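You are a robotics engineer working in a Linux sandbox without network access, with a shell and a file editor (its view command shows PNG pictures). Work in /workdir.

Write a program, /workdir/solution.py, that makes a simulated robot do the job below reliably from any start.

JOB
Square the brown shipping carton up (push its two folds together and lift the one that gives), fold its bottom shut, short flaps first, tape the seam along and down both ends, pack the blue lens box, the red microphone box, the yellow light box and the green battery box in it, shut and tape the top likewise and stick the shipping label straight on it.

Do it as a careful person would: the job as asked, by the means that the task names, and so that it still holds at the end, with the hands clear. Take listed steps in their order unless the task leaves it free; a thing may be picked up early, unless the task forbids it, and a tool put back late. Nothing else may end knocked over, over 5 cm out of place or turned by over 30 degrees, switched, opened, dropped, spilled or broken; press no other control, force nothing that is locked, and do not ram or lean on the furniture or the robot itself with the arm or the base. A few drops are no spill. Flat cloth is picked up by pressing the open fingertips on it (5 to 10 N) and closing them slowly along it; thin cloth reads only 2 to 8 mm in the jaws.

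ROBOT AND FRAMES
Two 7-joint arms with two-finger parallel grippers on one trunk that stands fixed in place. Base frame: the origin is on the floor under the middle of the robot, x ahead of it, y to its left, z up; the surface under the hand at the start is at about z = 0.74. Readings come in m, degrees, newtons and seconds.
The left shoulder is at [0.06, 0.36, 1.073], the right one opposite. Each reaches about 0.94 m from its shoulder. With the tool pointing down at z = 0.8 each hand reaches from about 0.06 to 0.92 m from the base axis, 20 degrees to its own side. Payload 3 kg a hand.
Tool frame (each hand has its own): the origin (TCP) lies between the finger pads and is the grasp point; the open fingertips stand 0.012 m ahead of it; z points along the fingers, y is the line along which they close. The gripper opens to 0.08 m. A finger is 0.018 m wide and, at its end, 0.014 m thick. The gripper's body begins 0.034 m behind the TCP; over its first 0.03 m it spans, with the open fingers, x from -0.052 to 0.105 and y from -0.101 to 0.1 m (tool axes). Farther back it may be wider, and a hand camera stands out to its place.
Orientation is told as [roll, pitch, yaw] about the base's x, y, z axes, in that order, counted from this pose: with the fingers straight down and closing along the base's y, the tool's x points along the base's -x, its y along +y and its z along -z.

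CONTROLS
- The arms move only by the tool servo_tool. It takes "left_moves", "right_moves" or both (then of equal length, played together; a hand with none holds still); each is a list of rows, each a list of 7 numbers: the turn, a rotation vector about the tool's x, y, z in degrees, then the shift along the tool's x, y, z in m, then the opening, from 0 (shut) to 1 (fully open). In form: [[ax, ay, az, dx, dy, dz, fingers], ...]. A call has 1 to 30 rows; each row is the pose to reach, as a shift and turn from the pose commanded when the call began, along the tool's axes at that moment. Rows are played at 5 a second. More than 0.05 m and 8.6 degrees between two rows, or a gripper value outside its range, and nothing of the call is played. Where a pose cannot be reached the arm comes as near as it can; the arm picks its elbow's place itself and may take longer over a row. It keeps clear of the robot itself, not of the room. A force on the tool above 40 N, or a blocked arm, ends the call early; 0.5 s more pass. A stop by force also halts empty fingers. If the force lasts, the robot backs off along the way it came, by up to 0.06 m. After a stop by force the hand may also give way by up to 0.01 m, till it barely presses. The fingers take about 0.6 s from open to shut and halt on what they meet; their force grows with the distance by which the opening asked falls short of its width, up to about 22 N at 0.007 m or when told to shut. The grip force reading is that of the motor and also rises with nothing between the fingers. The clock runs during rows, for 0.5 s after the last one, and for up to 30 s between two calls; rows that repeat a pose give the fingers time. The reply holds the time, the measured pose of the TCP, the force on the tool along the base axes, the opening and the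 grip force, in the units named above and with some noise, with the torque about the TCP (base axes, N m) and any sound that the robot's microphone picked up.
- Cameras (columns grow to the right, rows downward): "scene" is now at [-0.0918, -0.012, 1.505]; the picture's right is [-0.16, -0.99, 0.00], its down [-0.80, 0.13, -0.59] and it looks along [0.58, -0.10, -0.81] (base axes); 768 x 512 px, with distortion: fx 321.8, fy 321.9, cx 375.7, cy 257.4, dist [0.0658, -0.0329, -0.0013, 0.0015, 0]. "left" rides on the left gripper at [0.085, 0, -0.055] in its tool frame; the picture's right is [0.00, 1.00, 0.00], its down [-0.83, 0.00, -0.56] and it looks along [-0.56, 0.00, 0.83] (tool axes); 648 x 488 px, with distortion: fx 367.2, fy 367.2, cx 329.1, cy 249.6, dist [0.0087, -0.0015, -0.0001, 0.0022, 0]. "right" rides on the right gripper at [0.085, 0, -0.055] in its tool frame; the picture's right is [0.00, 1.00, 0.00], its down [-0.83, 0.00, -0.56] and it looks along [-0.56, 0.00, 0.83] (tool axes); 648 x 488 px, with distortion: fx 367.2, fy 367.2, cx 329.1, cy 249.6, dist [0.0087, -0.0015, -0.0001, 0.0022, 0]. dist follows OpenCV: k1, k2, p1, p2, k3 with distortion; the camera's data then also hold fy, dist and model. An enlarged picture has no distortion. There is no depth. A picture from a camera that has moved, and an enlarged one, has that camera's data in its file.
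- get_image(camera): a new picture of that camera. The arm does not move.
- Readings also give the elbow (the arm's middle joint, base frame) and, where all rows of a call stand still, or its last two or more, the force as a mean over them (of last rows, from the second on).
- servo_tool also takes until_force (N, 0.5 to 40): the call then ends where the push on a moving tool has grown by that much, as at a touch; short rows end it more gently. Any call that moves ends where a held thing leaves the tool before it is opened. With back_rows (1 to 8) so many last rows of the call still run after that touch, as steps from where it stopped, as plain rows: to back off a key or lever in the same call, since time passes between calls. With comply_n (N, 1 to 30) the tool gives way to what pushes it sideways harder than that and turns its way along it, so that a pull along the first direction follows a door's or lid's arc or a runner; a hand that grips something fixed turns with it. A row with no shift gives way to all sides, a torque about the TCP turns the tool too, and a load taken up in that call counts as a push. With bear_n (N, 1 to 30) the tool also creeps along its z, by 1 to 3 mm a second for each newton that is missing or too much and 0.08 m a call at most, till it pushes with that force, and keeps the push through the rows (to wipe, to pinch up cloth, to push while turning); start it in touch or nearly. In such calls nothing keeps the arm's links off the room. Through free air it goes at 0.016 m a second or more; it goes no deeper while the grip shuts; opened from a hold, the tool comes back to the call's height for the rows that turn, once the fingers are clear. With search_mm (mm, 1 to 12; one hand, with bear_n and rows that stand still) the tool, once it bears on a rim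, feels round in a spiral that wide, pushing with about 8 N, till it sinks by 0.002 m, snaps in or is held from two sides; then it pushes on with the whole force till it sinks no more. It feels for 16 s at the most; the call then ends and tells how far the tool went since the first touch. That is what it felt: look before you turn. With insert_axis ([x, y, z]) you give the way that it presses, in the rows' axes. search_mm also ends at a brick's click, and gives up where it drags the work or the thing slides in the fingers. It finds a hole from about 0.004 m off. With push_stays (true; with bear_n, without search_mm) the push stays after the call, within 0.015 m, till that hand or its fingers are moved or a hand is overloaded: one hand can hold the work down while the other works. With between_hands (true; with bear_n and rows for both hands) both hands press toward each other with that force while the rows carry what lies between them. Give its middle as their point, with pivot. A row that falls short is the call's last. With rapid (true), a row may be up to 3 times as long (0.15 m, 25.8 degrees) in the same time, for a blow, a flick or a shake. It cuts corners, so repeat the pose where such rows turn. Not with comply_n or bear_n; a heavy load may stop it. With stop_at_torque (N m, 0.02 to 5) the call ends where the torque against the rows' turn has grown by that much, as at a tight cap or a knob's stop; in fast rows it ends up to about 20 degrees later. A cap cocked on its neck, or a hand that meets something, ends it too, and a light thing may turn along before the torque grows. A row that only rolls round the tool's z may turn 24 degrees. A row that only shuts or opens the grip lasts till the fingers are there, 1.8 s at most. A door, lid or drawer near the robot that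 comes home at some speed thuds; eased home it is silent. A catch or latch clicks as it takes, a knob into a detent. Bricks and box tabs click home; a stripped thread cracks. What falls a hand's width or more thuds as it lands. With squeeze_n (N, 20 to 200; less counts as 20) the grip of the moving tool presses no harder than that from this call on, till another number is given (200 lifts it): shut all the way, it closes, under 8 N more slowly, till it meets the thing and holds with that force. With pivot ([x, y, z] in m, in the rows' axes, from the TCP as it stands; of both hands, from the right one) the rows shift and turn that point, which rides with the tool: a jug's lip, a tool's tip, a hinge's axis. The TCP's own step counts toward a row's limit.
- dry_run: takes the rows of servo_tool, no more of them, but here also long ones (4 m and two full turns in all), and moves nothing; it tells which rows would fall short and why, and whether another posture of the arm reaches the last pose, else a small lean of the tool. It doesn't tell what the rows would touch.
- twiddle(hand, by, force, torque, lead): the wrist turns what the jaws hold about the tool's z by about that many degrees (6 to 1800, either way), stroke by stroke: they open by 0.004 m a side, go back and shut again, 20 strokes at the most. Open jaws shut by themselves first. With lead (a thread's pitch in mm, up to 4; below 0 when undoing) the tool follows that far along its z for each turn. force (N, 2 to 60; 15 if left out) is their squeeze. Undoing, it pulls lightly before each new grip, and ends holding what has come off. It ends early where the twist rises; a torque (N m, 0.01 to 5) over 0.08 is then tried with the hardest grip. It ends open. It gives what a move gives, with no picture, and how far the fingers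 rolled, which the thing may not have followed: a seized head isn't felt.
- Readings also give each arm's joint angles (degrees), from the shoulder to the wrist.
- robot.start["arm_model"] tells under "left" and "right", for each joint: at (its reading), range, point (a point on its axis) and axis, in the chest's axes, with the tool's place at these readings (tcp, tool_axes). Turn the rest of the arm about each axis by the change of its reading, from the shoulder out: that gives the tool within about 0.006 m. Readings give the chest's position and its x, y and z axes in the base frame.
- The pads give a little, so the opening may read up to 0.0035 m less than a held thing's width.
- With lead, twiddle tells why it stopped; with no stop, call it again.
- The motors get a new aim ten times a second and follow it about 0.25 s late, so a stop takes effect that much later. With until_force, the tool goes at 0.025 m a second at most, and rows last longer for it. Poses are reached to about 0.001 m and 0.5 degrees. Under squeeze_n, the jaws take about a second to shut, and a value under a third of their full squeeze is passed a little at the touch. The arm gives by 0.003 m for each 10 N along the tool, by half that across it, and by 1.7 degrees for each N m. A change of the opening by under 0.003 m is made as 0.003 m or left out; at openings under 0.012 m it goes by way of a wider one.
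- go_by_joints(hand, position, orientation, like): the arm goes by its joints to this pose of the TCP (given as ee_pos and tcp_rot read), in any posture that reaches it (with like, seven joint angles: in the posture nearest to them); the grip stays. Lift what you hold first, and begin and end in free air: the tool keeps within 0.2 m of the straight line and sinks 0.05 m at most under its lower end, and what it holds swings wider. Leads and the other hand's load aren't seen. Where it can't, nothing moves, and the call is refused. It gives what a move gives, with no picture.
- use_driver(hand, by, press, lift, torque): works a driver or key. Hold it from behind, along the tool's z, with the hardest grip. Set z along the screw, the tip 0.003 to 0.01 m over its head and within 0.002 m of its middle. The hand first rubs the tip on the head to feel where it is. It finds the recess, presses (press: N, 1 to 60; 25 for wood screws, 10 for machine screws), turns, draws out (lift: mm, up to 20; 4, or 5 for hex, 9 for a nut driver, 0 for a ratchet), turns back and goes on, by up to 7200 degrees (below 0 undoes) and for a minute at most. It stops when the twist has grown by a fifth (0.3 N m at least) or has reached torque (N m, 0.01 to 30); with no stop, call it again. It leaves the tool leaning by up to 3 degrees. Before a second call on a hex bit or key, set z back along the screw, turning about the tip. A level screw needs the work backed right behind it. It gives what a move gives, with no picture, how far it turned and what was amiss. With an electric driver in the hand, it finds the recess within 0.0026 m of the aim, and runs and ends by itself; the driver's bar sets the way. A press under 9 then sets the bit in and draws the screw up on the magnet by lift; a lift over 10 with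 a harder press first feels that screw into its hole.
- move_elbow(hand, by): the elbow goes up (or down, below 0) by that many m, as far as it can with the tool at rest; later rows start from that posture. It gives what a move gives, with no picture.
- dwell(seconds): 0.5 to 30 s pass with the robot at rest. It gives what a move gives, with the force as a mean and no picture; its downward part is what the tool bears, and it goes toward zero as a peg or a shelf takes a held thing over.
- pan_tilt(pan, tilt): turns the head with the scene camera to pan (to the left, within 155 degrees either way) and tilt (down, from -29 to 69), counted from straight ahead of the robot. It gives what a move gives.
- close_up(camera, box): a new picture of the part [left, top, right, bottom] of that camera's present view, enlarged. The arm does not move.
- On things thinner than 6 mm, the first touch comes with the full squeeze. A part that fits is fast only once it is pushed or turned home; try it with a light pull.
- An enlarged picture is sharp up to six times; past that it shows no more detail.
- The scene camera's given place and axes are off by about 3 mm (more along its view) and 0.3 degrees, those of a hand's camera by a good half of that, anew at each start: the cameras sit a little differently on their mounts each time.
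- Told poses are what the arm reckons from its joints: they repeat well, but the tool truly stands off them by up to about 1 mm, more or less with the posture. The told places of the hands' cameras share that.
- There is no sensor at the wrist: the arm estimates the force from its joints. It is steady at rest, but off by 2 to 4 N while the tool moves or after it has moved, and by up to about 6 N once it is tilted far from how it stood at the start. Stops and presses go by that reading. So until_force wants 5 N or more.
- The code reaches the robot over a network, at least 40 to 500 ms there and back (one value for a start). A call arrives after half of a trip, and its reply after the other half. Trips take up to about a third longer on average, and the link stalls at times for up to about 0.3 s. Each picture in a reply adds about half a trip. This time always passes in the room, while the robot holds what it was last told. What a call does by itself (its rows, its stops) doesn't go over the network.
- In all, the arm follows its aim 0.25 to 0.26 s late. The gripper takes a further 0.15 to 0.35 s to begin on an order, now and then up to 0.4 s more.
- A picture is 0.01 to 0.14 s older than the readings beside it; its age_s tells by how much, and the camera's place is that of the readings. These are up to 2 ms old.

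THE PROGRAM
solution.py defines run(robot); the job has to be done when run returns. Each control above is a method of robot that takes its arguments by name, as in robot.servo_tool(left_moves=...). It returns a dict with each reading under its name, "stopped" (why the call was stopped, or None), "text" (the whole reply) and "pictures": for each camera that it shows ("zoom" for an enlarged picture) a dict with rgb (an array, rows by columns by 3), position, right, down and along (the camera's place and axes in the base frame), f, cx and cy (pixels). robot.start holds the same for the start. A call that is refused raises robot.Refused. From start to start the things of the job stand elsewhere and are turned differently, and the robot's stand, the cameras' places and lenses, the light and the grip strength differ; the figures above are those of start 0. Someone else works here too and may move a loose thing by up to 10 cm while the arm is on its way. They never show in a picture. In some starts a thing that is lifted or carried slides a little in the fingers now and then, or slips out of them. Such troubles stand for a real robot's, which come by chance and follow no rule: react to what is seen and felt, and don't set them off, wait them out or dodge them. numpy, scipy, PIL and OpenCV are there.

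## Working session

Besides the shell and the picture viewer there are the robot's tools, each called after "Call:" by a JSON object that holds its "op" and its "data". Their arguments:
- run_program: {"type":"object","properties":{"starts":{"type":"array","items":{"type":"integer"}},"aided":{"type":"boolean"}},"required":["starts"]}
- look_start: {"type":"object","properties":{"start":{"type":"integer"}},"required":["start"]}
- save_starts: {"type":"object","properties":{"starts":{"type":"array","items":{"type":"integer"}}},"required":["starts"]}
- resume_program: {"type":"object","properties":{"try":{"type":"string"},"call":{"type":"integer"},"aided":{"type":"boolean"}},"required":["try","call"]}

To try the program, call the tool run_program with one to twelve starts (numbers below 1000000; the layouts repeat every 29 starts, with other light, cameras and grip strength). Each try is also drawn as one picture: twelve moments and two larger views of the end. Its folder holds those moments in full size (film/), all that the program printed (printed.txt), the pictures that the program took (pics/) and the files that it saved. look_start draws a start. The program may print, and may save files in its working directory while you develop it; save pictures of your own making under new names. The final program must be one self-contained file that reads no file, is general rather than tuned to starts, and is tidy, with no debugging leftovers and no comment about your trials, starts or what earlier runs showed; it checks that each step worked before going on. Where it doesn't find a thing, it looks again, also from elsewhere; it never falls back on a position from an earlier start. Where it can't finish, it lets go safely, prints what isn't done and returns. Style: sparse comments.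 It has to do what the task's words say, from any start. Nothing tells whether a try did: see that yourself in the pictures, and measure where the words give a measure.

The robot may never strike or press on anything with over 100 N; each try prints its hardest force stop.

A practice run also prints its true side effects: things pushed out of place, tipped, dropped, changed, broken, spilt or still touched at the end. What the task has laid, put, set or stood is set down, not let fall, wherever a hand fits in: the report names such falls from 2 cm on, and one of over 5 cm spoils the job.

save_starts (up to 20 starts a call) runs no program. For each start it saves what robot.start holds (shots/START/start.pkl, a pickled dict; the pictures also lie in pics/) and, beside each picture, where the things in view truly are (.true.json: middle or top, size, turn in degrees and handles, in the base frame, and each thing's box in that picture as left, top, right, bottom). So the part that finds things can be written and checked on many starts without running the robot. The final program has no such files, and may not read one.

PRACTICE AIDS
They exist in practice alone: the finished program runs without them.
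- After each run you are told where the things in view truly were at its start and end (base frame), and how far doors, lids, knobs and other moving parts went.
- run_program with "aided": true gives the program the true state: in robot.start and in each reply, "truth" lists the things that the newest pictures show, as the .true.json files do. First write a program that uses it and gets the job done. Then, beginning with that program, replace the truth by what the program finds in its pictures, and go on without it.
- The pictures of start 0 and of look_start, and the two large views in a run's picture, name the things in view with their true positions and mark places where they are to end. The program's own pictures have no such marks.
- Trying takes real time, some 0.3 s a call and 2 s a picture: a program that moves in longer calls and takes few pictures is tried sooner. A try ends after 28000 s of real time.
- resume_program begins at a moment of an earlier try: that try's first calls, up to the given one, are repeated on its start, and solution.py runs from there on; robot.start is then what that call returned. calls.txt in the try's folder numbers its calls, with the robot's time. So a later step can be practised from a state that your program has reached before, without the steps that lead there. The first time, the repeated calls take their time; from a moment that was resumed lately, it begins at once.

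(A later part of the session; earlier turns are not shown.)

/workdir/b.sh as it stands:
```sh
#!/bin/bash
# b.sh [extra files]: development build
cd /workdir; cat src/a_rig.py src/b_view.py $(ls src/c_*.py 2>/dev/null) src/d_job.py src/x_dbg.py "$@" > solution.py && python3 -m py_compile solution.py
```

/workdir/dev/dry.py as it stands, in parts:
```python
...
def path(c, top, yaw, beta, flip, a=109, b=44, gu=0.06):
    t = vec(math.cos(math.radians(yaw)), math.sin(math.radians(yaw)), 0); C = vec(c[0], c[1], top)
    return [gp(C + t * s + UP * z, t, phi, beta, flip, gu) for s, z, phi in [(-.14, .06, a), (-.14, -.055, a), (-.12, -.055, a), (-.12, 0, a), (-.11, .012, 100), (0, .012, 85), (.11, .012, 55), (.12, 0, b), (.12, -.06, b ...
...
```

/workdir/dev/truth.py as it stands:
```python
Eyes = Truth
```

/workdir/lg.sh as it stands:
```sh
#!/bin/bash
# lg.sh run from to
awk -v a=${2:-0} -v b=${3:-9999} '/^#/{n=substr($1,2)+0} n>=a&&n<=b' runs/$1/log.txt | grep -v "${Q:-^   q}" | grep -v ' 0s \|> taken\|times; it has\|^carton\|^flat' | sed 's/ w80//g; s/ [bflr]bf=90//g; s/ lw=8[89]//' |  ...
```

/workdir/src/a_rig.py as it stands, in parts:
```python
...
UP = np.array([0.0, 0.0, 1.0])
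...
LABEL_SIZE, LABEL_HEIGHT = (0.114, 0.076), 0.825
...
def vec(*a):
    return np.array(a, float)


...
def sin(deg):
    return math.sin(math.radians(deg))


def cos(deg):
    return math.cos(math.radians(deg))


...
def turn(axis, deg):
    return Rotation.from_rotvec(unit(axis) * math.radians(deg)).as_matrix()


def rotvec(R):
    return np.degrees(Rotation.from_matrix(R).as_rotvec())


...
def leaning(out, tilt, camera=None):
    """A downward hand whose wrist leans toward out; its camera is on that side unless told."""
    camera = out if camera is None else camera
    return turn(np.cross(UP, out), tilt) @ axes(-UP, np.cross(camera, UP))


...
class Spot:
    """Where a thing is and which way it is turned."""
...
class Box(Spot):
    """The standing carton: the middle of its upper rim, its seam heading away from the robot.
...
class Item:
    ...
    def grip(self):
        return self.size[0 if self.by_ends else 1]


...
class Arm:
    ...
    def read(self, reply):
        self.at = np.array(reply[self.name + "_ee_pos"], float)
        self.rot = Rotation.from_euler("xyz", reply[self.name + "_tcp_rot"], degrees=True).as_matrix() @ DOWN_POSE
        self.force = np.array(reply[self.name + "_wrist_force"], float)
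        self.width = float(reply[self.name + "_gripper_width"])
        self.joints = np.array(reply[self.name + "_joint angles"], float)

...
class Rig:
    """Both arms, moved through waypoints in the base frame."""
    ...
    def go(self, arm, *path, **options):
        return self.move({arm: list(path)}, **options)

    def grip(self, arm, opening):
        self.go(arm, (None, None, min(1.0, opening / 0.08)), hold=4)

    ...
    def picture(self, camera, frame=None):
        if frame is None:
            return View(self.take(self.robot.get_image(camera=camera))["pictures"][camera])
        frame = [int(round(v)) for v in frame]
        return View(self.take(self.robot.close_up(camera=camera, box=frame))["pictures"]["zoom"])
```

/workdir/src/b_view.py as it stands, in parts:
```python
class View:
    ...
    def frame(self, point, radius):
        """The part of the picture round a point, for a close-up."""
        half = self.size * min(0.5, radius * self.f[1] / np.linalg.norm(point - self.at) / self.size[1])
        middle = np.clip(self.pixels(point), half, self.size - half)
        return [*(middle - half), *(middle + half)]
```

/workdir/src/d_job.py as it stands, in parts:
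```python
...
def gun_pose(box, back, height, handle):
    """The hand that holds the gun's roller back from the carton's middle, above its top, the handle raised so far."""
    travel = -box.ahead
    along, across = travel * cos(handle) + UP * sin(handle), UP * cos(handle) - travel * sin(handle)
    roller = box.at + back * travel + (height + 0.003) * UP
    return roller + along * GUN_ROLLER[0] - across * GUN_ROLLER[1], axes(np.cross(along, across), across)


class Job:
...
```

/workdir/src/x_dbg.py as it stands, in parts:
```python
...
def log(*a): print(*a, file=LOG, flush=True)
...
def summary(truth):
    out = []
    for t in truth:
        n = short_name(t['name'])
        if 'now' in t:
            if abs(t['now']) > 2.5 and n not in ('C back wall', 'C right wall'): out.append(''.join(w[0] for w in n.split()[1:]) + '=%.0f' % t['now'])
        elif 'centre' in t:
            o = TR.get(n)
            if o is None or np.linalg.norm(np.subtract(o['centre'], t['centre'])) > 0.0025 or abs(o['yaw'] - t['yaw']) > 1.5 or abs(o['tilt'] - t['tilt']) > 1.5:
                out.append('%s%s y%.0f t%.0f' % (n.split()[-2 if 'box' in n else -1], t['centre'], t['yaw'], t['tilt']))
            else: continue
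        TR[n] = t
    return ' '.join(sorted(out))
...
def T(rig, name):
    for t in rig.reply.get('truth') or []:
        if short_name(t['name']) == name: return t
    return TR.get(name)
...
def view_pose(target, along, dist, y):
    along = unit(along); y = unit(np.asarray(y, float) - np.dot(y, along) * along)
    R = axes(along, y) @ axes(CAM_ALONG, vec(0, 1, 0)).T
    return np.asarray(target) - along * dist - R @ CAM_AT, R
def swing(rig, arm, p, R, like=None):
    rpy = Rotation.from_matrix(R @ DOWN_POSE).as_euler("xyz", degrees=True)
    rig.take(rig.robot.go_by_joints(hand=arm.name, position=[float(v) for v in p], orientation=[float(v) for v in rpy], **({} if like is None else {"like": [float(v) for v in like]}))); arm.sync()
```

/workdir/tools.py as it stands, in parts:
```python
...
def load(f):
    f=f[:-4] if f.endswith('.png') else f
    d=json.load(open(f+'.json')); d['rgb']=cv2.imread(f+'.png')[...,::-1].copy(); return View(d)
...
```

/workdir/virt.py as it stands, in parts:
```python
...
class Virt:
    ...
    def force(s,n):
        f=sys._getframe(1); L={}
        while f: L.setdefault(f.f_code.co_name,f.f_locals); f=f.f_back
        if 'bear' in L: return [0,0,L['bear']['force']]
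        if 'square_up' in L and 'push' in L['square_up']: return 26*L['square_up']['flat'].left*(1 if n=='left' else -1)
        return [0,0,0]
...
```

View /workdir/runs/042_start50/film.png

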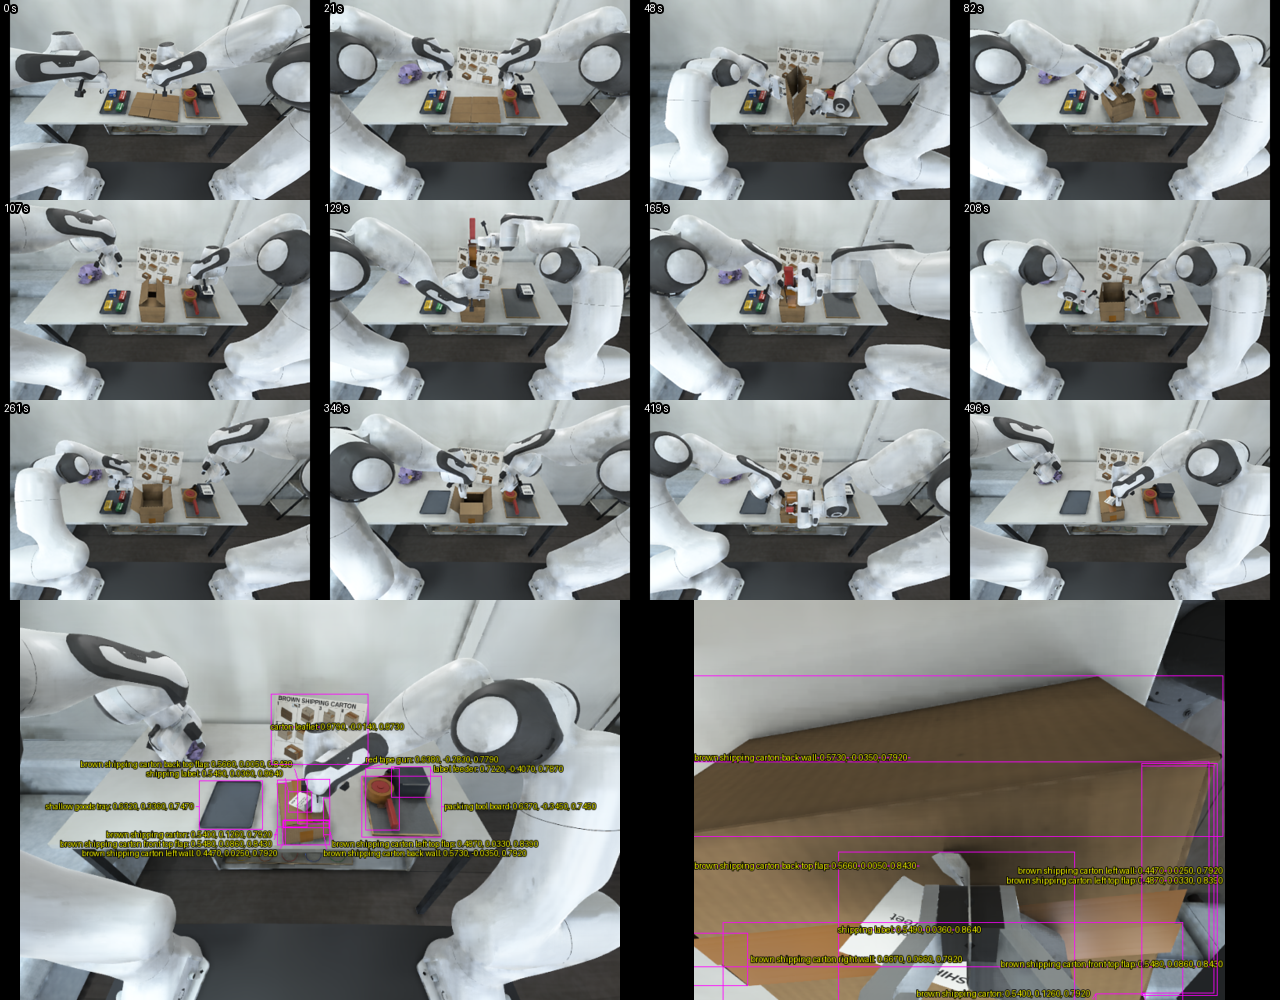

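```bash
cd /workdir && for r in 042_start30 042_start34 042_start50; do echo $r; ./lg.sh $r 0 999 400 | grep -A1 'tape:60[6-9]\|tape:61[3-9]' | grep -v '^--' | sed 's/L\[[^]]*\]//; s/ [a-z]*f=[0-9]*//g' | cut -c1-150; done; ./lg.sh 042_start34 128 150 200; sed -n 1,200p dev/e17.py
```

```text
042_start30
#84 138s tape:606  F[1,1,16] w67 R[0.686,0.073,1.037] F[1,-1,-4] w22  gun[0.692,0.073,1.0] y179 t90
#85 140s tape:607  F[0,1,16] w67 R[0.671,0.072,1.038] F[6,0,-4] w22  gun[0.679,0.072,1.001] y179 t90
   > heard: rip
#86 143s tape:608  F[-1,1,17] w67 R[0.635,0.073,1.102] F[2,0,2] w22  gun[0.647,0.073,1.066] y179 t90
   > heard: rip, rip
#87 147s tape:609  F[-1,1,16] w67 R[0.539,0.073,1.11] F[2,0,5] w22  gun[0.556,0.073,1.076] y157 t90
   > heard: rip, rip
#91 160s tape:613  F[-4,-1,13] R[0.268,0.073,1.086] F[2,1,4] w22  gun[0.303,0.073,1.073] y0 t90
   > heard: rip, rip, rip, rip
#92 166s tape:614  F[-1,-1,14] R[0.22,0.073,1.0] F[-3,-1,-3] w22 q4!7  gun[0.257,0.073,0.994] y0 t90
   > heard: rip, rip
#93 168s tape:616  F[1,-1,14] R[0.258,0.073,1.028] F[-4,-1,-5] w22  gun[0.292,0.073,1.012] y0 t90
   > heard: snap
#94 171s tape:619  F[0,0,14] R[0.287,0.073,1.158] F[2,-3,-3] w22  gun[0.316,0.073,1.136] y0 t90
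#95 173s tape:620  F[0,0,0] R[0.287,0.073,1.158] F[1,-2,-2] w22 
042_start34
#83 130s tape:606  F[-2,0,16] w67 R[0.758,0.029,1.037] F[3,1,-4] w22  gun[0.764,0.03,1.0] y179 t90
#84 132s tape:607  F[-5,1,15] w67 R[0.743,0.028,1.038] F[10,0,-4] w22  gun[0.751,0.029,1.001] y178 t90
   > heard: rip
#85 135s tape:608  F[0,0,15] w67 R[0.707,0.029,1.102] F[3,1,1] w22  gun[0.719,0.03,1.066] y177 t91
   > heard: rip, rip
#86 139s tape:609  F[0,0,15] w67 R[0.611,0.029,1.11] F[5,1,4] w22  gun[0.628,0.03,1.076] y166 t90
   > heard: rip, rip
#91 153s tape:613  F[-7,4,15] R[0.339,0.029,1.086] F[5,1,3] w22  gun[0.375,0.029,1.073] y0 t90
   > heard: rip, rip, rip, rip
#92 158s tape:614  F[-6,3,15] R[0.292,0.03,1.0] F[0,2,-4] w22  gun[0.329,0.03,0.994] y0 t90
#93 161s tape:616  F[-3,3,15] R[0.33,0.029,1.028] F[0,1,-5] w22  gun[0.364,0.029,1.013] y0 t90
   > heard: snap
#94 164s tape:619  F[-4,4,15] R[0.358,0.03,1.158] F[2,0,-4] w22  gun[0.388,0.03,1.135] y0 t90
#95 166s tape:620  F[-2,3,-1] R[0.359,0.03,1.158] F[3,1,-4] w22 
042_start50
#83 131s tape:606  F[-1,0,17] w67 R[0.758,0.029,1.038] F[0,2,-4] w22  gun[0.765,0.029,1.001] y180 t90
#84 133s tape:607  F[-2,0,17] w67 R[0.744,0.028,1.038] F[6,2,-4] w22  gun[0.752,0.028,1.001] y179 t90
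   > heard: rip
#85 137s tape:608  F[-1,0,17] w67 R[0.708,0.029,1.102] F[2,4,-1] w22  gun[0.72,0.029,1.067] y179 t90
   > heard: rip, rip
#86 140s tape:609  F[-1,0,17] w67 R[0.612,0.029,1.109] F[2,2,4] w22  gun[0.629,0.03,1.076] y173 t90
   > heard: rip, rip
#91 155s tape:613  F[-5,0,16] R[0.34,0.029,1.085] F[1,3,4] w22  gun[0.376,0.029,1.073] y0 t90
   > heard: rip, rip, rip, rip
#92 160s tape:614  F[-4,0,16] R[0.292,0.029,1.0] F[-3,4,-3] w22  C[0.544,0.112,0.871] y-180 t90 gun[0.33,0.03,0.994] y0 t90
   > heard: rip
#93 162s tape:616  F[-2,0,16] R[0.33,0.03,1.028] F[-4,1,-4] w22  gun[0.365,0.03,1.013] y0 t90
   > heard: snap
#94 165s tape:619  F[-2,0,16] R[0.359,0.03,1.158] F[-1,3,-5] w22  gun[0.389,0.03,1.136] y0 t90
#95 167s tape:620  F[0,-1,-1] R[0.36,0.03,1.158] F[1,2,-4] w22 
#213 396s tape:606  F[-1,1,12] w67 R[0.756,0.03,0.958] F[0,2,-3] w22  gun[0.763,0.031,0.921] y179 t90
#214 398s tape:607  F[-2,1,12] w67 R[0.74,0.03,0.958] F[5,4,-4] w22  gun[0.749,0.03,0.922] y178 t90
   > heard: rip
#215 402s tape:608  F[-1,0,10] w68 R[0.705,0.03,1.023] F[0,3,2] w22  gun[0.717,0.03,0.988] y179 t90
   > heard: rip, rip
#216 405s tape:609  F[-1,0,10] w68 R[0.609,0.031,1.031] F[2,2,5] w22  gun[0.626,0.031,0.998] y163 t90
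   > heard: rip, rip
#220 419s tape:613  F[-4,1,14] R[0.338,0.03,1.007] F[1,1,4] w22  gun[0.373,0.03,0.995] y0 t90
   > heard: rip, rip, rip, rip
#221 424s tape:614  F[-3,0,14] R[0.289,0.031,0.92] F[-3,4,-5] w22  gun[0.327,0.031,0.915] y1 t90
   > heard: snap, rip, snap, rip
#222 427s tape:616  F[-3,1,14] R[0.326,0.031,0.948] F[-6,2,-3] w22  gun[0.361,0.031,0.933] y0 t90
   > heard: snap
#223 430s tape:619  F[-4,1,15] R[0.356,0.03,1.079] F[-1,3,-4] w22  gun[0.386,0.03,1.057] y1 t90
#224 432s tape:620  F[0,-1,-2] R[0.356,0.03,1.079] F[0,3,-5] w22 
#130 228s park:358 L[0.54,0.22,1.033] F[-2,2,-2] R[0.539,-0.29,1.063] F[2,1,0]  btf=-41 ftf=-41
#131 231s take_item:647 L[0.758,0.337,0.908] F[-1,2,0] R[0.54,-0.29,1.063] F[2,0,0]  btf=-41 ftf=-41
#132 233s take_item:647 L[0.758,0.337,0.908] F[-1,2,-2] R[0.54,-0.29,1.063] F[1,0,0]  btf=-41 ftf=-41
#134 234s take_item:649 L[0.758,0.337,0.828] F[0,3,-1] R[0.54,-0.29,1.063] F[1,1,0]  btf=-41 ftf=-41
#135 236s take_item:650 L[0.758,0.337,0.788] F[0,2,-2] R[0.54,-0.29,1.063] F[1,1,1]  btf=-41 ftf=-41
#136 238s take_item:651 L[0.758,0.337,0.788] F[0,2,-1] w58 R[0.54,-0.29,1.063] F[1,1,1]  btf=-41 ftf=-41
#137 240s take_item:652 L[0.758,0.337,0.988] F[-1,1,-5] w58 R[0.54,-0.29,1.063] F[2,1,0]  btf=-41 ftf=-41 lens[0.757,0.337,0.966] y-86 t0
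#138 242s put_in:663 L[0.537,0.04,0.983] F[1,1,-3] w58 R[0.54,-0.29,1.063] F[1,1,1]  btf=-41 ftf=-41 lens[0.537,0.04,0.961] y0 t0
#139 245s put_in:664 L[0.537,0.041,0.853] F[1,2,-3] w58 R[0.54,-0.29,1.063] F[2,1,1]  btf=-41 ftf=-41 lens[0.537,0.04,0.831] y0 t0
#140 248s put_in:665 L[0.497,0.041,0.801] F[-2,2,-1] w58 R[0.54,-0.29,1.063] F[2,1,1]  btf=-41 ftf=-41 lens[0.485,0.041,0.783] y0 t35
#141 250s put_in:666 L[0.497,0.041,0.801] F[-3,1,1] w70 R[0.54,-0.29,1.063] F[2,1,1]  btf=-41 ftf=-41 lens[0.479,0.041,0.779] y0 t25
#142 254s put_in:667 L[0.538,0.041,0.983] F[0,1,0] w70 R[0.54,-0.29,1.063] F[1,0,0]  btf=-41 ftf=-41 lens[0.467,0.041,0.769] y0 t0
#143 258s take_item:647 L[0.731,0.249,0.896] F[0,2,-1] w64 R[0.54,-0.29,1.063] F[2,1,0]  btf=-41 ftf=-41
#145 259s take_item:649 L[0.731,0.249,0.815] F[-1,3,-1] w64 R[0.54,-0.29,1.063] F[2,2,0]  btf=-41 ftf=-41
#146 260s take_item:650 L[0.732,0.249,0.776] F[-1,2,0] w64 R[0.54,-0.29,1.063] F[2,2,0]  btf=-41 ftf=-41
#147 262s take_item:651 L[0.731,0.249,0.776] F[-2,3,-1] w44 R[0.54,-0.29,1.063] F[2,2,0]  btf=-41 ftf=-41
#148 264s take_item:652 L[0.731,0.249,0.976] F[0,3,-2] w44 R[0.54,-0.29,1.063] F[2,1,0]  btf=-41 ftf=-41 microphone[0.732,0.25,0.96] y-2 t0
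#149 267s put_in:663 L[0.541,0.035,0.983] F[-2,2,-3] w44 R[0.54,-0.29,1.063] F[2,2,-1]  btf=-41 ftf=-41 microphone[0.542,0.035,0.967] y90 t0
#150 270s put_in:664 L[0.541,0.035,0.853] F[0,2,-2] w44 R[0.54,-0.29,1.063] F[2,2,-1]  btf=-41 ftf=-41 microphone[0.541,0.035,0.837] y90 t0
def run(robot):
    rig = Rig(robot); L, R = rig.arms
    b = Box((0.577, 0.018), 180, LOW_RIM); t = b.t
    u = vec(1, 0, 0); edge = vec(0.643, -0.397, 0.825)
    def lab(tag):
        st(rig, tag, [R]); x = T(rig, 'shipping label'); print('    ', x and (x['centre'], x['yaw'], x['tilt'], x['foot_top_z']))
    R0 = leaning(-u, 42, vec(0, -1, 0)); Rm = turn(R0[:, 1] * np.sign(R0[2, 1]), -30) @ R0
    p = edge + 0.008 * u
    rig.go(R, vec(0.55, -0.38, 1.05), g=0.4)
    rig.swing(R, p - 0.05 * u + 0.08 * UP, Rm); print(R.joints)
    rig.move({R: [(p - 0.04 * u,), (p,)]}, speed=0.08, hold=1); lab('at')
    rig.move({R: [(p + 0.012 * UP + 0.003 * u,)]}, speed=0.03); rig.go(R, g=0.0, hold=3); lab('shut')
    rig.move({R: [(p + 0.05 * UP + 0.02 * u,), (p + 0.15 * UP + 0.03 * u,)]}, speed=0.05, hold=3); lab('up')
    far = b.c + 0.002 * UP - 0.057 * t - 0.04 * b.n
    pl, Rl = view_pose(far + 0.05 * t + 0.03 * UP, (-0.25, -0.93, -0.25), 0.26, vec(1, 0, 0)); print(pl, Rl[:, 2])
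    rig.swing(L, pl, Rl)
    box = [184, 140, 464, 350]
    rig.go(R, far + 0.06 * t + 0.11 * UP, speed=0.12, hold=3); lab('over'); print(R.joints); rig.picture('left', box)
    for d, h in ((0.06, 0.085), (0.08, 0.06), (0.095, 0.04), (0.102, 0.025)):
        rig.go(R, far + d * t + h * UP, speed=0.03, hold=2); lab('lay'); rig.picture('left', box)
    rig.go(R, g=0.15, hold=3); lab('open'); rig.picture('left', box)
    rig.go(R, far + 0.125 * t + 0.03 * UP, speed=0.02, hold=2); lab('back'); rig.picture('left', box)
    rig.go(R, far + 0.15 * t + 0.05 * UP, speed=0.02, hold=2); lab('back'); rig.picture('left', box)
```

```bash
cd /workdir && python3 - <<'E'
import re
s=open('src/x_dbg.py').read()
s=s.replace("elif 'centre' in t:","elif 'centre' in t and 'yaw' in t:")
s+='''
import pickle, copy
STATES = {}; JOB = []
_jinit = Job.__init__
def jinit(self, robot): JOB.append(self); _jinit(self, robot)
Job.__init__ = jinit
def dump(rig):
    if not JOB: return
    st = {k: (type(v).__name__, v.__dict__) if isinstance(v, Spot) else {n: s.__dict__ for n, s in v.items()} if k == 'goods' else v for k, v in JOB[0].__dict__.items() if isinstance(v, (Spot, float)) or k == 'goods'}
    with open('states.pkl', 'ab') as f: pickle.dump((getattr(rig.robot, '_n', 0), [(a.p, a.R, a.g) for a in rig.arms], st), f)
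_play = Rig.play
def play(self, *a): dump(self); return _play(self, *a)
Rig.play = play
def restore(robot, name, n):
    """state after log line #n"""
    job = Job(robot); f = open('/workdir/runs/%s/states.pkl' % name, 'rb')
    while True:
        k, arms, st = pickle.load(f)
        if k >= n: break
    for a, (p, R, g) in zip(job.arms, arms): a.p, a.R, a.g = p, R, g
    for k, v in st.items():
        setattr(job, k, {n: Spot(**d) for n, d in v.items()} if k == 'goods' else globals()[v[0]](**v[1]) if isinstance(v, tuple) else v)
    return job
'''
open('src/x_dbg.py','w').write(s)
E
grep carton runs/042_start50/looks.jsonl | tail -2 | cut -c1-420; sed -n 217,222p runs/042_start50/calls.txt | cut -c1-150; ls runs/042_start50 runs/042_start50/film; grep -n "open('/workdir\|/workdir" -r dev/*.py | head -3
```

```text
{"kind": "carton", "guess": {"at": [0.5375000000000001, 0.033, 0.843], "yaw": 0.0, "flaps": [45, 45, 88, 88], "shear": 2.4000000000000057}, "true": {"at": [0.537, 0.030500000000000003, 0.843], "yaw": 0.0, "flaps": [42.7, 42.5, 87.6, 87.6], "shear": 1.2000000000000028}, "pics": [[198, ["left"]], [199, ["right"]], [200, ["zoom"]]]}
{"kind": "carton", "guess": {"at": [0.537, 0.030500000000000003, 0.843], "yaw": 0.0, "flaps": [90, 90, 90, 90], "shear": 1.2000000000000028}, "true": {"at": [0.537, 0.030500000000000003, 0.843], "yaw": 0.0, "flaps": [90.0, 90.0, 89.7, 89.7], "shear": 1.2000000000000028}, "pics": [[232, ["left"]], [233, ["right"]], [234, ["zoom"]]]}
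217 411.2 s servo_tool
218 412.8 s servo_tool
219 419.1 s servo_tool
220 424.3 s servo_tool
221 426.7 s servo_tool
222 429.6 s servo_tool
runs/042_start50:
calls.txt
film
film.png
log.txt
looks.jsonl
pics
printed.txt
solution.py

runs/042_start50/film:
00_0s.png
01_21s.png
02_48s.png
03_82s.png
04_107s.png
05_129s.png
06_165s.png
07_208s.png
08_261s.png
09_346s.png
10_419s.png
11_496s.png
```

```bash
cd /workdir && cat > dev/f1.py <<'E'
def run(robot):
    import os; print(os.path.exists('/workdir/runs/042_start50/log.txt'))
    job = Job(robot); rig = job.rig; L, R = rig.arms
    box = Box(vec(0.537, 0.0305, 0.843), 0.0); end = 0.11
    R.p, R.R = gun_pose(box, end - 0.005, 0.007, 48); R.g = 0
    print(T(rig, 'red tape gun'))
    def step(*pt):
        rig.heard.clear(); rig.go(R, gun_pose(box, *pt), speed=0.03, hold=1)
        d = rotvec(R.rot @ R.R.T); along, across = -R.rot[:, 0] * 0, 0
        phi = pt[2] + d[1]
        tcp = R.at; t = vec(-1, 0, 0); al, ac = t * cos(phi) + UP * sin(phi), UP * cos(phi) - t * sin(phi)
        roller = tcp - al * 0.176 - ac * 0.0318 - box.at; blade = roller + 0.0113 * al + 0.0255 * ac
        print('%.4f %.4f %.0f' % pt, 'dphi %.1f' % d[1], 'roller %.4f %.4f' % (-roller[0], roller[2]), 'blade %.4f %.4f' % (-blade[0], blade[2]), 'F', np.round(R.force[[0, 2]]), rig.heard, T(rig, 'C left wall')['centre'])
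    for a in (0, 12, 25, 37, 50, 62, 75, 90): step(end + 0.012 * sin(a), 0.012 * cos(a) - 0.004, 47 - a / 7.5)
    for h in np.arange(-0.01, -0.053, -0.006): step(end + 0.012 - 0.002 * (-h - 0.004) / 0.048, h, 35)
    for handle in (40, 43, 46, 50): step(end - 0.003 + 0.0255 * sin(handle) - 0.0113 * cos(handle), -0.052, handle)
    rig.go(R, gun_pose(box, end + 0.03, -0.05, 50), gun_pose(box, end + 0.025, 0.06, 65), gun_pose(box, 0, 0.12, 90), speed=0.08)
    sc = rig.picture('scene'); rig.picture('scene', sc.frame(box.at - 0.1 * box.ahead, 0.1))
E
./b.sh dev/truth.py dev/f1.py
```

```text
(no output)
```

Call:
{"op": "resume_program", "data": {"try": "042_start50", "call": 219, "aided": true}}

```text
start 50: the program ran to its end; ended at 449 s after 24 calls; force stops 0; side effects: tape gun is still touched; gear carton front top is still touched; picture: runs/043_start50/film.png
truly, at the start (base frame, m): brown shipping carton middle [0.606, 0.091, 0.742], turned -99.0 degrees; blue lens box middle [0.71, 0.377, 0.766], turned -87.0 degrees; brown shipping carton inside top [0.562, 0.098, 0.823], turned -99.0 degrees; red microphone box middle [0.683, 0.289, 0.76], turned -3.0 degrees; yellow light box middle [0.577, 0.38, 0.759], turned 2.0 degrees; green battery box middle [0.559, 0.29, 0.758], turned -6.0 degrees; shipping label middle [0.695, -0.407, 0.825], turned -91.0 degrees; brown shipping carton back bottom flap middle [0.491, -0.052, 0.751], turned to 0.0 degrees (shut 90.0, open 0.0); brown shipping carton back wall middle [0.581, -0.067, 0.751], turned to 178.0 degrees (shut 90.0, open 0.0); brown shipping carton front bottom flap middle [0.516, 0.105, 0.742], turned to 0.0 degrees (shut 90.0, open 0.0); brown shipping carton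 left bottom flap middle [0.525, 0.135, 0.748], turned to 0.0 degrees (shut 90.0, open 0.0); brown shipping carton back top flap middle [0.671, -0.081, 0.751], turned to 0.0 degrees (shut 90.0, open 0.0); brown shipping carton left wall middle [0.611, 0.121, 0.748], turned to 2.0 degrees (shut 90.0, open 0.0); brown shipping carton front top flap middle [0.696, 0.077, 0.742], turned to 0.0 degrees (shut 90.0, open 0.0); brown shipping carton left top flap middle [0.697, 0.107, 0.748], turned to 0.0 degrees (shut 90.0, open 0.0); red tape gun middle [0.636, -0.282, 0.779], turned -1.0 degrees
truly, at the end (base frame, m): brown shipping carton middle [0.537, 0.112, 0.792], turned 0.0 degrees; blue lens box middle [0.465, 0.044, 0.769], turned -2.0 degrees; brown shipping carton inside top [0.536, 0.031, 0.748], turned 0.0 degrees; red microphone box middle [0.543, 0.036, 0.759], turned -90.0 degrees; yellow light box middle [0.541, 0.003, 0.79], turned -90.0 degrees; green battery box middle [0.54, 0.073, 0.789], turned 0.0 degrees; shipping label middle [0.695, -0.407, 0.825], turned -91.0 degrees; brown shipping carton front top flap middle [0.537, 0.072, 0.843], turned to 90.0 degrees (shut 90.0, open 0.0); red tape gun middle [0.585, 0.03, 1.109], turned 36.0 degrees; brown shipping carton left top flap middle [0.467, 0.032, 0.839], turned to 89.7 degrees (shut 90.0, open 0.0); brown shipping carton back top flap middle [0.539, -0.011, 0.843], turned to 89.8 degrees (shut 90.0, open 0.0); brown shipping carton front bottom flap middle [0.537, 0.072, 0.742], turned to 90.0 degrees (shut 90.0, open 0.0); brown shipping carton left wall middle [0.426, 0.031, 0.792], turned to 88.9 degrees (shut 90.0, open 0.0); brown shipping carton left bottom flap middle [0.467, 0.031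, 0.745], turned to 89.7 degrees (shut 90.0, open 0.0); brown shipping carton back bottom flap middle [0.539, -0.011, 0.742], turned to 90.0 degrees (shut 90.0, open 0.0); brown shipping carton back wall middle [0.539, -0.051, 0.792], turned to 91.1 degrees (shut 90.0, open 0.0)
truly, parts that move: brown shipping carton back bottom flap turns from 90 (shut) to 0 (open) degrees: 0 at the start, 0 to 90.3 on the way, 90 at the end; brown shipping carton back wall turns from 90 (shut) to 0 (open) degrees: 178 at the start, 45 to 178 on the way, 91.1 at the end; brown shipping carton front bottom flap turns from 90 (shut) to 0 (open) degrees: 0 at the start, 0 to 90.4 on the way, 90 at the end; brown shipping carton left bottom flap turns from 90 (shut) to 0 (open) degrees: 0 at the start, 0 to 172 on the way, 89.7 at the end; brown shipping carton back top flap turns from 90 (shut) to 0 (open) degrees: 0 at the start, -83.2 to 90.1 on the way, 89.8 at the end; brown shipping carton left wall turns from 90 (shut) to 0 (open) degrees: 2 at the start, 2 to 135 on the way, 88.9 at the end; brown shipping carton front top flap turns from 90 (shut) to 0 (open) degrees: 0 at the start, -84.1 to 90 on the way, 90 at the end; brown shipping carton left top flap turns from 90 (shut) to 0 (open) degrees: 0 at the start, 0 to 108.2 on the way, 89.7 at the end
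True
{'name': 'red tape gun', 'centre': [0.373, 0.03, 0.995], 'size': [0.307, 0.125, 0.058], 'yaw': 0.0, 'tilt': 90, 'foot_top_z': [0.839, 1.15], 'handles': [[0.297, 0.03, 1.051]]}
0.1100 0.0080 47 dphi -0.0 roller 0.1097 0.0122 blade 0.0988 0.0378 F [-0.  3.] [] [0.425, 0.031, 0.792]
0.1125 0.0077 45 dphi 1.0 roller 0.1161 0.0089 blade 0.1054 0.0347 F [-2. -1.] [] [0.425, 0.031, 0.792]
0.1151 0.0069 44 dphi 0.4 roller 0.1164 0.0096 blade 0.1068 0.0358 F [ 0. -5.] [] [0.425, 0.031, 0.792]
0.1172 0.0056 42 dphi 0.1 roller 0.1179 0.0082 blade 0.1091 0.0347 F [ 0. -4.] [] [0.425, 0.031, 0.792]
0.1192 0.0037 40 dphi 0.1 roller 0.1199 0.0068 blade 0.1120 0.0336 F [ 2. -3.] [] [0.425, 0.031, 0.792]
0.1206 0.0016 39 dphi -0.0 roller 0.1206 0.0046 blade 0.1135 0.0316 F [ 1. -2.] [] [0.425, 0.031, 0.792]
0.1216 -0.0009 37 dphi -0.1 roller 0.1221 0.0026 blade 0.1159 0.0298 F [ 1. -2.] [] [0.425, 0.031, 0.792]
0.1220 -0.0040 35 dphi 0.5 roller 0.1238 -0.0022 blade 0.1182 0.0251 F [-2. -2.] ['heard: rip'] [0.425, 0.031, 0.792]
0.1217 -0.0100 35 dphi 0.6 roller 0.1239 -0.0088 blade 0.1182 0.0185 F [-3. -3.] [] [0.425, 0.031, 0.792]
0.1215 -0.0160 35 dphi 0.6 roller 0.1243 -0.0145 blade 0.1186 0.0128 F [-3. -4.] [] [0.425, 0.031, 0.792]
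0.1212 -0.0220 35 dphi 0.6 roller 0.1239 -0.0202 blade 0.1182 0.0071 F [-4. -3.] [] [0.425, 0.031, 0.792]
0.1210 -0.0280 35 dphi 0.7 roller 0.1238 -0.0262 blade 0.1181 0.0011 F [-4. -3.] ['heard: rip'] [0.425, 0.031, 0.792]
0.1207 -0.0340 35 dphi 0.8 roller 0.1238 -0.0324 blade 0.1180 -0.0052 F [-4. -3.] [] [0.425, 0.031, 0.792]
0.1205 -0.0400 35 dphi 0.8 roller 0.1237 -0.0383 blade 0.1179 -0.0111 F [-3. -3.] ['heard: rip'] [0.425, 0.031, 0.792]
0.1202 -0.0460 35 dphi 0.8 roller 0.1238 -0.0444 blade 0.1180 -0.0172 F [-4. -2.] [] [0.425, 0.031, 0.792]
0.1200 -0.0520 35 dphi 0.8 roller 0.1238 -0.0505 blade 0.1180 -0.0233 F [-4. -2.] [] [0.425, 0.031, 0.792]
0.1147 -0.0520 40 dphi 1.7 roller 0.1222 -0.0530 blade 0.1137 -0.0265 F [-8. -3.] ['heard: snap, rip'] [0.426, 0.031, 0.792]
0.1161 -0.0520 43 dphi 1.3 roller 0.1217 -0.0516 blade 0.1120 -0.0254 F [-7. -3.] [] [0.426, 0.031, 0.792]
0.1175 -0.0520 46 dphi 1.1 roller 0.1220 -0.0512 blade 0.1110 -0.0255 F [-5. -5.] [] [0.426, 0.031, 0.792]
0.1193 -0.0520 50 dphi 0.9 roller 0.1233 -0.0507 blade 0.1106 -0.0259 F [-6. -4.] ['heard: snap'] [0.426, 0.031, 0.792]
```

```bash
cd /workdir && cat > dev/f2.py <<'E'
def run(robot):
    job = Job(robot); rig = job.rig; L, R = rig.arms
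    box = Box(vec(0.537, 0.0305, 0.843), 0.0)
    def pinching(spot):
        Q = leaning(-spot.ahead, 42, -spot.left)
        return turn(Q[:, 1] * np.sign(Q[2, 1]), -45) @ Q
    middle = box.at + 0.002 * UP - 0.04 * box.left
    far = middle + LABEL_SIZE[0] / 2 * box.ahead
    lay = lambda back, height: (far - back * box.ahead + height * UP, pinching(box))
    R.p, R.R = lay(0.069, 0.12); R.g = 0
    print(R.R)
    pl, Rl = view_pose(far - 0.06 * box.ahead + 0.03 * UP, (0.0, -0.97, -0.2), 0.27, vec(1, 0, 0))
    swing(rig, L, pl, Rl)
    fr = [184, 140, 464, 350]
    def lab(tag):
        rig.picture('left', fr); x = T(rig, 'shipping label'); print(tag, R.at, R.force, x and (x['centre'], x['yaw'], x['tilt'], x['foot_top_z']))
    lab('over')
    for d, h in ((0.069, 0.088), (0.085, 0.058), (0.092, 0.04)):
        rig.go(R, lay(d, h), speed=0.03, hold=2); lab('lay')
    rig.grip(R, 0.012); lab('open')
    rig.go(R, lay(0.105, 0.036), speed=0.025, hold=1); lab('back')
    rig.go(R, lay(0.125, 0.03), speed=0.025, hold=1); lab('back')
    rig.go(R, lay(0.15, 0.05), speed=0.025, hold=1); lab('back')
E
./b.sh dev/truth.py dev/f2.py; cat sheet.py | head -20
```

```text
import sys,cv2,numpy as np,glob,os
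# usage: sheet.py out cols width files...
out,cols,w=sys.argv[1],int(sys.argv[2]),int(sys.argv[3]); fs=sys.argv[4:]
h=w*3//4 if not all(cv2.imread(f).shape[1]==768 for f in fs) else w*2//3
ims=[]
for f in fs:
    im=cv2.imread(f); s=min(w/im.shape[1],h/im.shape[0]); im=cv2.resize(im,None,fx=s,fy=s,interpolation=cv2.INTER_AREA if s<1 else cv2.INTER_CUBIC)
    c=np.zeros((h,w,3),np.uint8); c[:im.shape[0],:im.shape[1]]=im[:h,:w]
    cv2.putText(c,os.path.basename(f)[:-4],(4,16),0,0.55,(0,0,255),2); ims.append(c)
while len(ims)%cols: ims.append(np.zeros_like(ims[0]))
cv2.imwrite(out,np.vstack([np.hstack(ims[i:i+cols]) for i in range(0,len(ims),cols)]))
```

Call:
{"op": "resume_program", "data": {"try": "042_start50", "call": 242, "aided": true}}

```text
start 50: the program ran to its end; ended at 489 s after 17 calls; force stops 0; side effects: ship label is still touched; picture: runs/044_start50/film.png
truly, at the start (base frame, m): brown shipping carton middle [0.606, 0.091, 0.742], turned -99.0 degrees; blue lens box middle [0.71, 0.377, 0.766], turned -87.0 degrees; brown shipping carton inside top [0.562, 0.098, 0.823], turned -99.0 degrees; red microphone box middle [0.683, 0.289, 0.76], turned -3.0 degrees; yellow light box middle [0.577, 0.38, 0.759], turned 2.0 degrees; green battery box middle [0.559, 0.29, 0.758], turned -6.0 degrees; shipping label middle [0.695, -0.407, 0.825], turned -91.0 degrees; brown shipping carton back bottom flap middle [0.491, -0.052, 0.751], turned to 0.0 degrees (shut 90.0, open 0.0); brown shipping carton back wall middle [0.581, -0.067, 0.751], turned to 178.0 degrees (shut 90.0, open 0.0); brown shipping carton front bottom flap middle [0.516, 0.105, 0.742], turned to 0.0 degrees (shut 90.0, open 0.0); brown shipping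 carton left bottom flap middle [0.525, 0.135, 0.748], turned to 0.0 degrees (shut 90.0, open 0.0); brown shipping carton back top flap middle [0.671, -0.081, 0.751], turned to 0.0 degrees (shut 90.0, open 0.0); brown shipping carton left wall middle [0.611, 0.121, 0.748], turned to 2.0 degrees (shut 90.0, open 0.0); brown shipping carton front top flap middle [0.696, 0.077, 0.742], turned to 0.0 degrees (shut 90.0, open 0.0); brown shipping carton left top flap middle [0.697, 0.107, 0.748], turned to 0.0 degrees (shut 90.0, open 0.0); red tape gun middle [0.636, -0.282, 0.779], turned -1.0 degrees
truly, at the end (base frame, m): brown shipping carton middle [0.536, 0.112, 0.792], turned 0.0 degrees; shipping label middle [0.489, -0.009, 0.869], turned -90.0 degrees; brown shipping carton left top flap middle [0.466, 0.032, 0.839], turned to 89.7 degrees (shut 90.0, open 0.0); brown shipping carton back top flap middle [0.538, -0.011, 0.843], turned to 89.9 degrees (shut 90.0, open 0.0); brown shipping carton left wall middle [0.425, 0.031, 0.792], turned to 88.8 degrees (shut 90.0, open 0.0); brown shipping carton front top flap middle [0.536, 0.072, 0.843], turned to 90.0 degrees (shut 90.0, open 0.0); brown shipping carton back wall middle [0.538, -0.051, 0.792], turned to 91.2 degrees (shut 90.0, open 0.0); brown shipping carton front bottom flap middle [0.536, 0.072, 0.742], turned to 90.0 degrees (shut 90.0, open 0.0); brown shipping carton right wall middle [0.649, 0.03, 0.792], turned to 88.8 degrees (shut 90.0, open 0.0); shallow goods tray middle [0.632, 0.336, 0.747], turned -91.0 degrees; red tape gun middle [0.638, -0.283, 0.779], turned -1.0 degrees; packing tool board middle [0.637, -0.345, 0.745], turned -90.0 degrees
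truly, parts that move: brown shipping carton back bottom flap turns from 90 (shut) to 0 (open) degrees: 0 at the start, 0 to 0 on the way, 0 at the end; brown shipping carton back wall turns from 90 (shut) to 0 (open) degrees: 178 at the start, 91.2 to 178 on the way, 91.2 at the end; brown shipping carton front bottom flap turns from 90 (shut) to 0 (open) degrees: 0 at the start, 0 to 90 on the way, 90 at the end; brown shipping carton left bottom flap turns from 90 (shut) to 0 (open) degrees: 0 at the start, 0 to 0 on the way, 0 at the end; brown shipping carton back top flap turns from 90 (shut) to 0 (open) degrees: 0 at the start, 0 to 90.1 on the way, 89.9 at the end; brown shipping carton left wall turns from 90 (shut) to 0 (open) degrees: 2 at the start, 2 to 88.9 on the way, 88.8 at the end; brown shipping carton front top flap turns from 90 (shut) to 0 (open) degrees: 0 at the start, 0 to 90 on the way, 90 at the end; brown shipping carton left top flap turns from 90 (shut) to 0 (open) degrees: 0 at the start, 0 to 89.8 on the way, 89.7 at the end
[[-0.4731 -0.7431  0.4731]
 [-0.7071  0.     -0.7071]
 [ 0.5255 -0.6691 -0.5255]]
over [ 0.5251 -0.0097  0.9654] [ 4.3 -2.5 -1.9] ([0.556, -0.009, 0.921], -89.0, 58, [0.873, 0.968])
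lay [ 0.5253 -0.0097  0.9329] [ 3.1 -1.6 -1.7] ([0.558, -0.009, 0.89], -89.0, 54, [0.845, 0.936])
lay [ 0.5092 -0.0095  0.9031] [ 3.6 -1.9 -1.1] ([0.554, -0.009, 0.876], -89.0, 32, [0.845, 0.906])
lay [ 0.5024 -0.0092  0.8879] [ 4.6 -1.4  6.3] ([0.55, -0.008, 0.868], -89.0, 22, [0.845, 0.891])
open [ 0.5023 -0.0093  0.8879] [ 3.7 -1.6 -2. ] ([0.549, -0.009, 0.866], -90.0, 21, [0.845, 0.887])
back [ 0.4896 -0.0099  0.8814] [ 3.7 -0.2 -1.9] ([0.537, -0.01, 0.862], -90.0, 18, [0.845, 0.88])
back [ 0.4696 -0.0094  0.8747] [ 4.3 -0.7 -1.5] ([0.518, -0.009, 0.859], -89.0, 15, [0.845, 0.874])
back [ 0.4443 -0.0097  0.8947] [ 4.2 -1.1 -1.7] ([0.489, -0.009, 0.869], -90.0, 25, [0.845, 0.893])
```

```bash
cd /workdir && python3 sheet.py v/a.png 4 400 runs/044_start50/pics/*zoom.png; ls runs/037*/pics | head -20
```

```text
300_zoom.json
300_zoom.png
302_zoom.json
302_zoom.png
305_zoom.json
305_zoom.png
307_zoom.json
307_zoom.png
309_zoom.json
309_zoom.png
311_zoom.json
311_zoom.png
313_zoom.json
313_zoom.png
315_zoom.json
315_zoom.png
```

View /workdir/v/a.png

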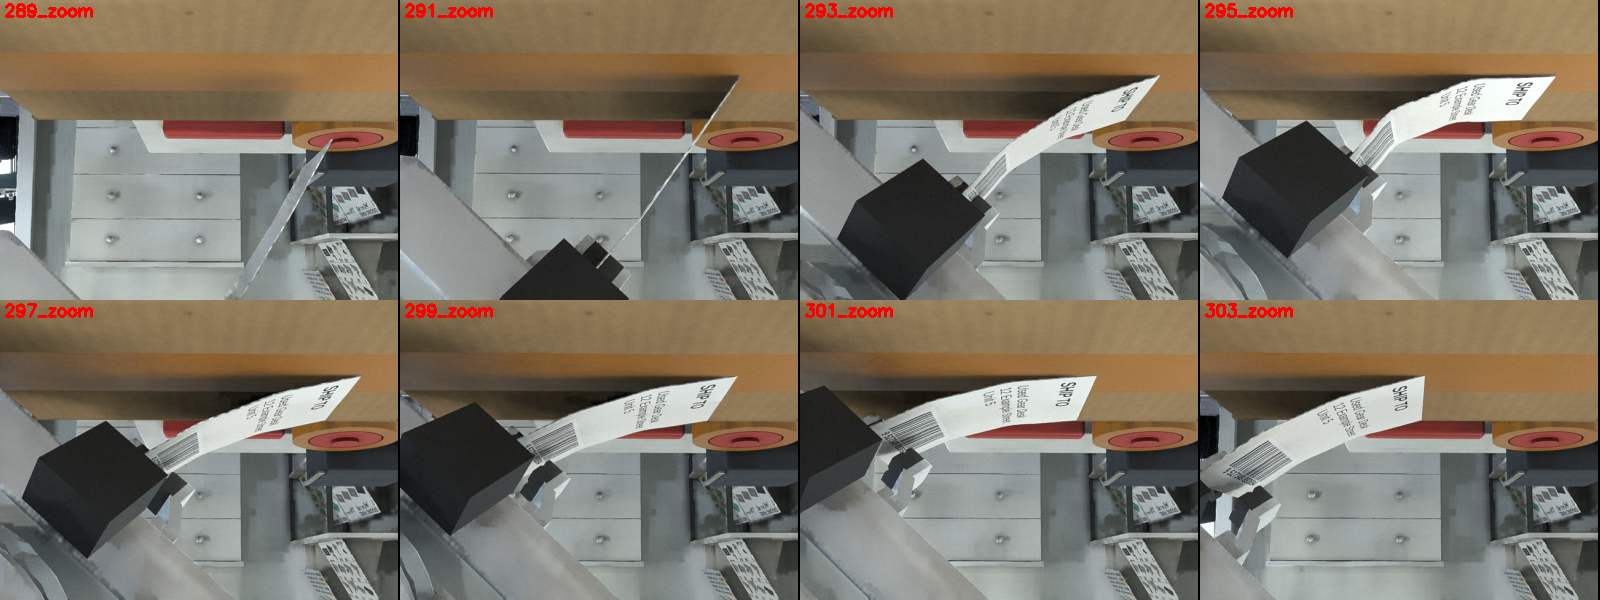

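```bash
cd /workdir && cat runs/037*/printed.txt | cut -c1-200 | tail -30; python3 sheet.py v/a.png 4 400 runs/037*/pics/*zoom.png
```

```text
     ([0.707, -0.397, 0.838], -90.0, 0, [0.825, 0.85])
#7 up R[0.681, -0.397, 0.976] e0.6 F[1, 0, -1] w0.5  C[0.575, 0.1, 0.792] y0 t90 btf=90 bw=91 ftf=90 ltf=90 rtf=90 
   > stops so far: 1, the hardest at 40 N
     ([0.711, -0.397, 0.931], -90.0, 57, [0.884, 0.978])
[0.6259 0.1236 0.9549] [-0.2078 -0.6272 -0.7506]
#9 over R[0.575, -0.022, 0.954] e0.8 F[1, 0, -2] w0.5  C[0.575, 0.1, 0.792] y0 t90 btf=90 bw=91 ftf=90 ltf=90 rtf=90 
   > stops so far: 1, the hardest at 40 N
     ([0.605, -0.022, 0.91], -90.0, 58, [0.863, 0.957])
[ -4.5  34.9  57.4 112.  -82.5  81.5  12.2]
#11 lay R[0.574, -0.022, 0.93] e0.7 F[1, 0, 0] w0.5  C[0.575, 0.1, 0.792] y0 t90 btf=90 bw=91 ftf=90 ltf=90 rtf=90 
   > stops so far: 1, the hardest at 40 N
     ([0.609, -0.022, 0.889], -90.0, 51, [0.845, 0.932])
#13 lay R[0.555, -0.022, 0.905] e0.9 F[2, 0, -1] w0.5  C[0.575, 0.1, 0.792] y0 t90 btf=90 bw=91 ftf=90 ltf=90 rtf=90 
   > stops so far: 1, the hardest at 40 N
     ([0.599, -0.022, 0.876], -90.0, 33, [0.845, 0.908])
#15 lay R[0.54, -0.022, 0.885] e1.2 F[2, -1, -2] w0.5  C[0.575, 0.1, 0.792] y0 t90 btf=90 bw=91 ftf=90 ltf=90 rtf=90 
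   > stops so far: 1, the hardest at 40 N
     ([0.588, -0.022, 0.866], -90.0, 19, [0.845, 0.888])
#17 lay R[0.532, -0.021, 0.871] e1.8 F[1, -1, 4] w0.5  C[0.573, 0.1, 0.792] y0 t90 btf=90 bw=91 ftf=90 ltf=90 rtf=90 
   > stops so far: 1, the hardest at 40 N
     ([0.581, -0.021, 0.859], -90.0, 1, [0.845, 0.874])
#19 open R[0.532, -0.021, 0.871] e1.8 F[2, -1, -1] w12.4  C[0.573, 0.099, 0.792] y0 t90 btf=90 bw=91 ftf=90 ltf=90 rtf=90 
   > stops so far: 1, the hardest at 40 N
     ([0.578, -0.021, 0.857], -90.0, 1, [0.845, 0.87])
#21 back R[0.51, -0.022, 0.875] e1.1 F[2, 0, -2] w12.4  C[0.573, 0.099, 0.792] y0 t90 btf=90 bw=91 ftf=90 ltf=90 rtf=90 
   > stops so far: 1, the hardest at 40 N
     ([0.574, -0.021, 0.845], -90.0, 0, [0.845, 0.845])
#23 back R[0.485, -0.022, 0.894] e1.2 F[2, -1, -2] w12.4  C[0.573, 0.099, 0.792] y0 t90 btf=90 bw=91 ftf=90 ltf=90 rtf=90 
   > stops so far: 1, the hardest at 40 N
     ([0.574, -0.021, 0.845], -90.0, 0, [0.845, 0.845])
```

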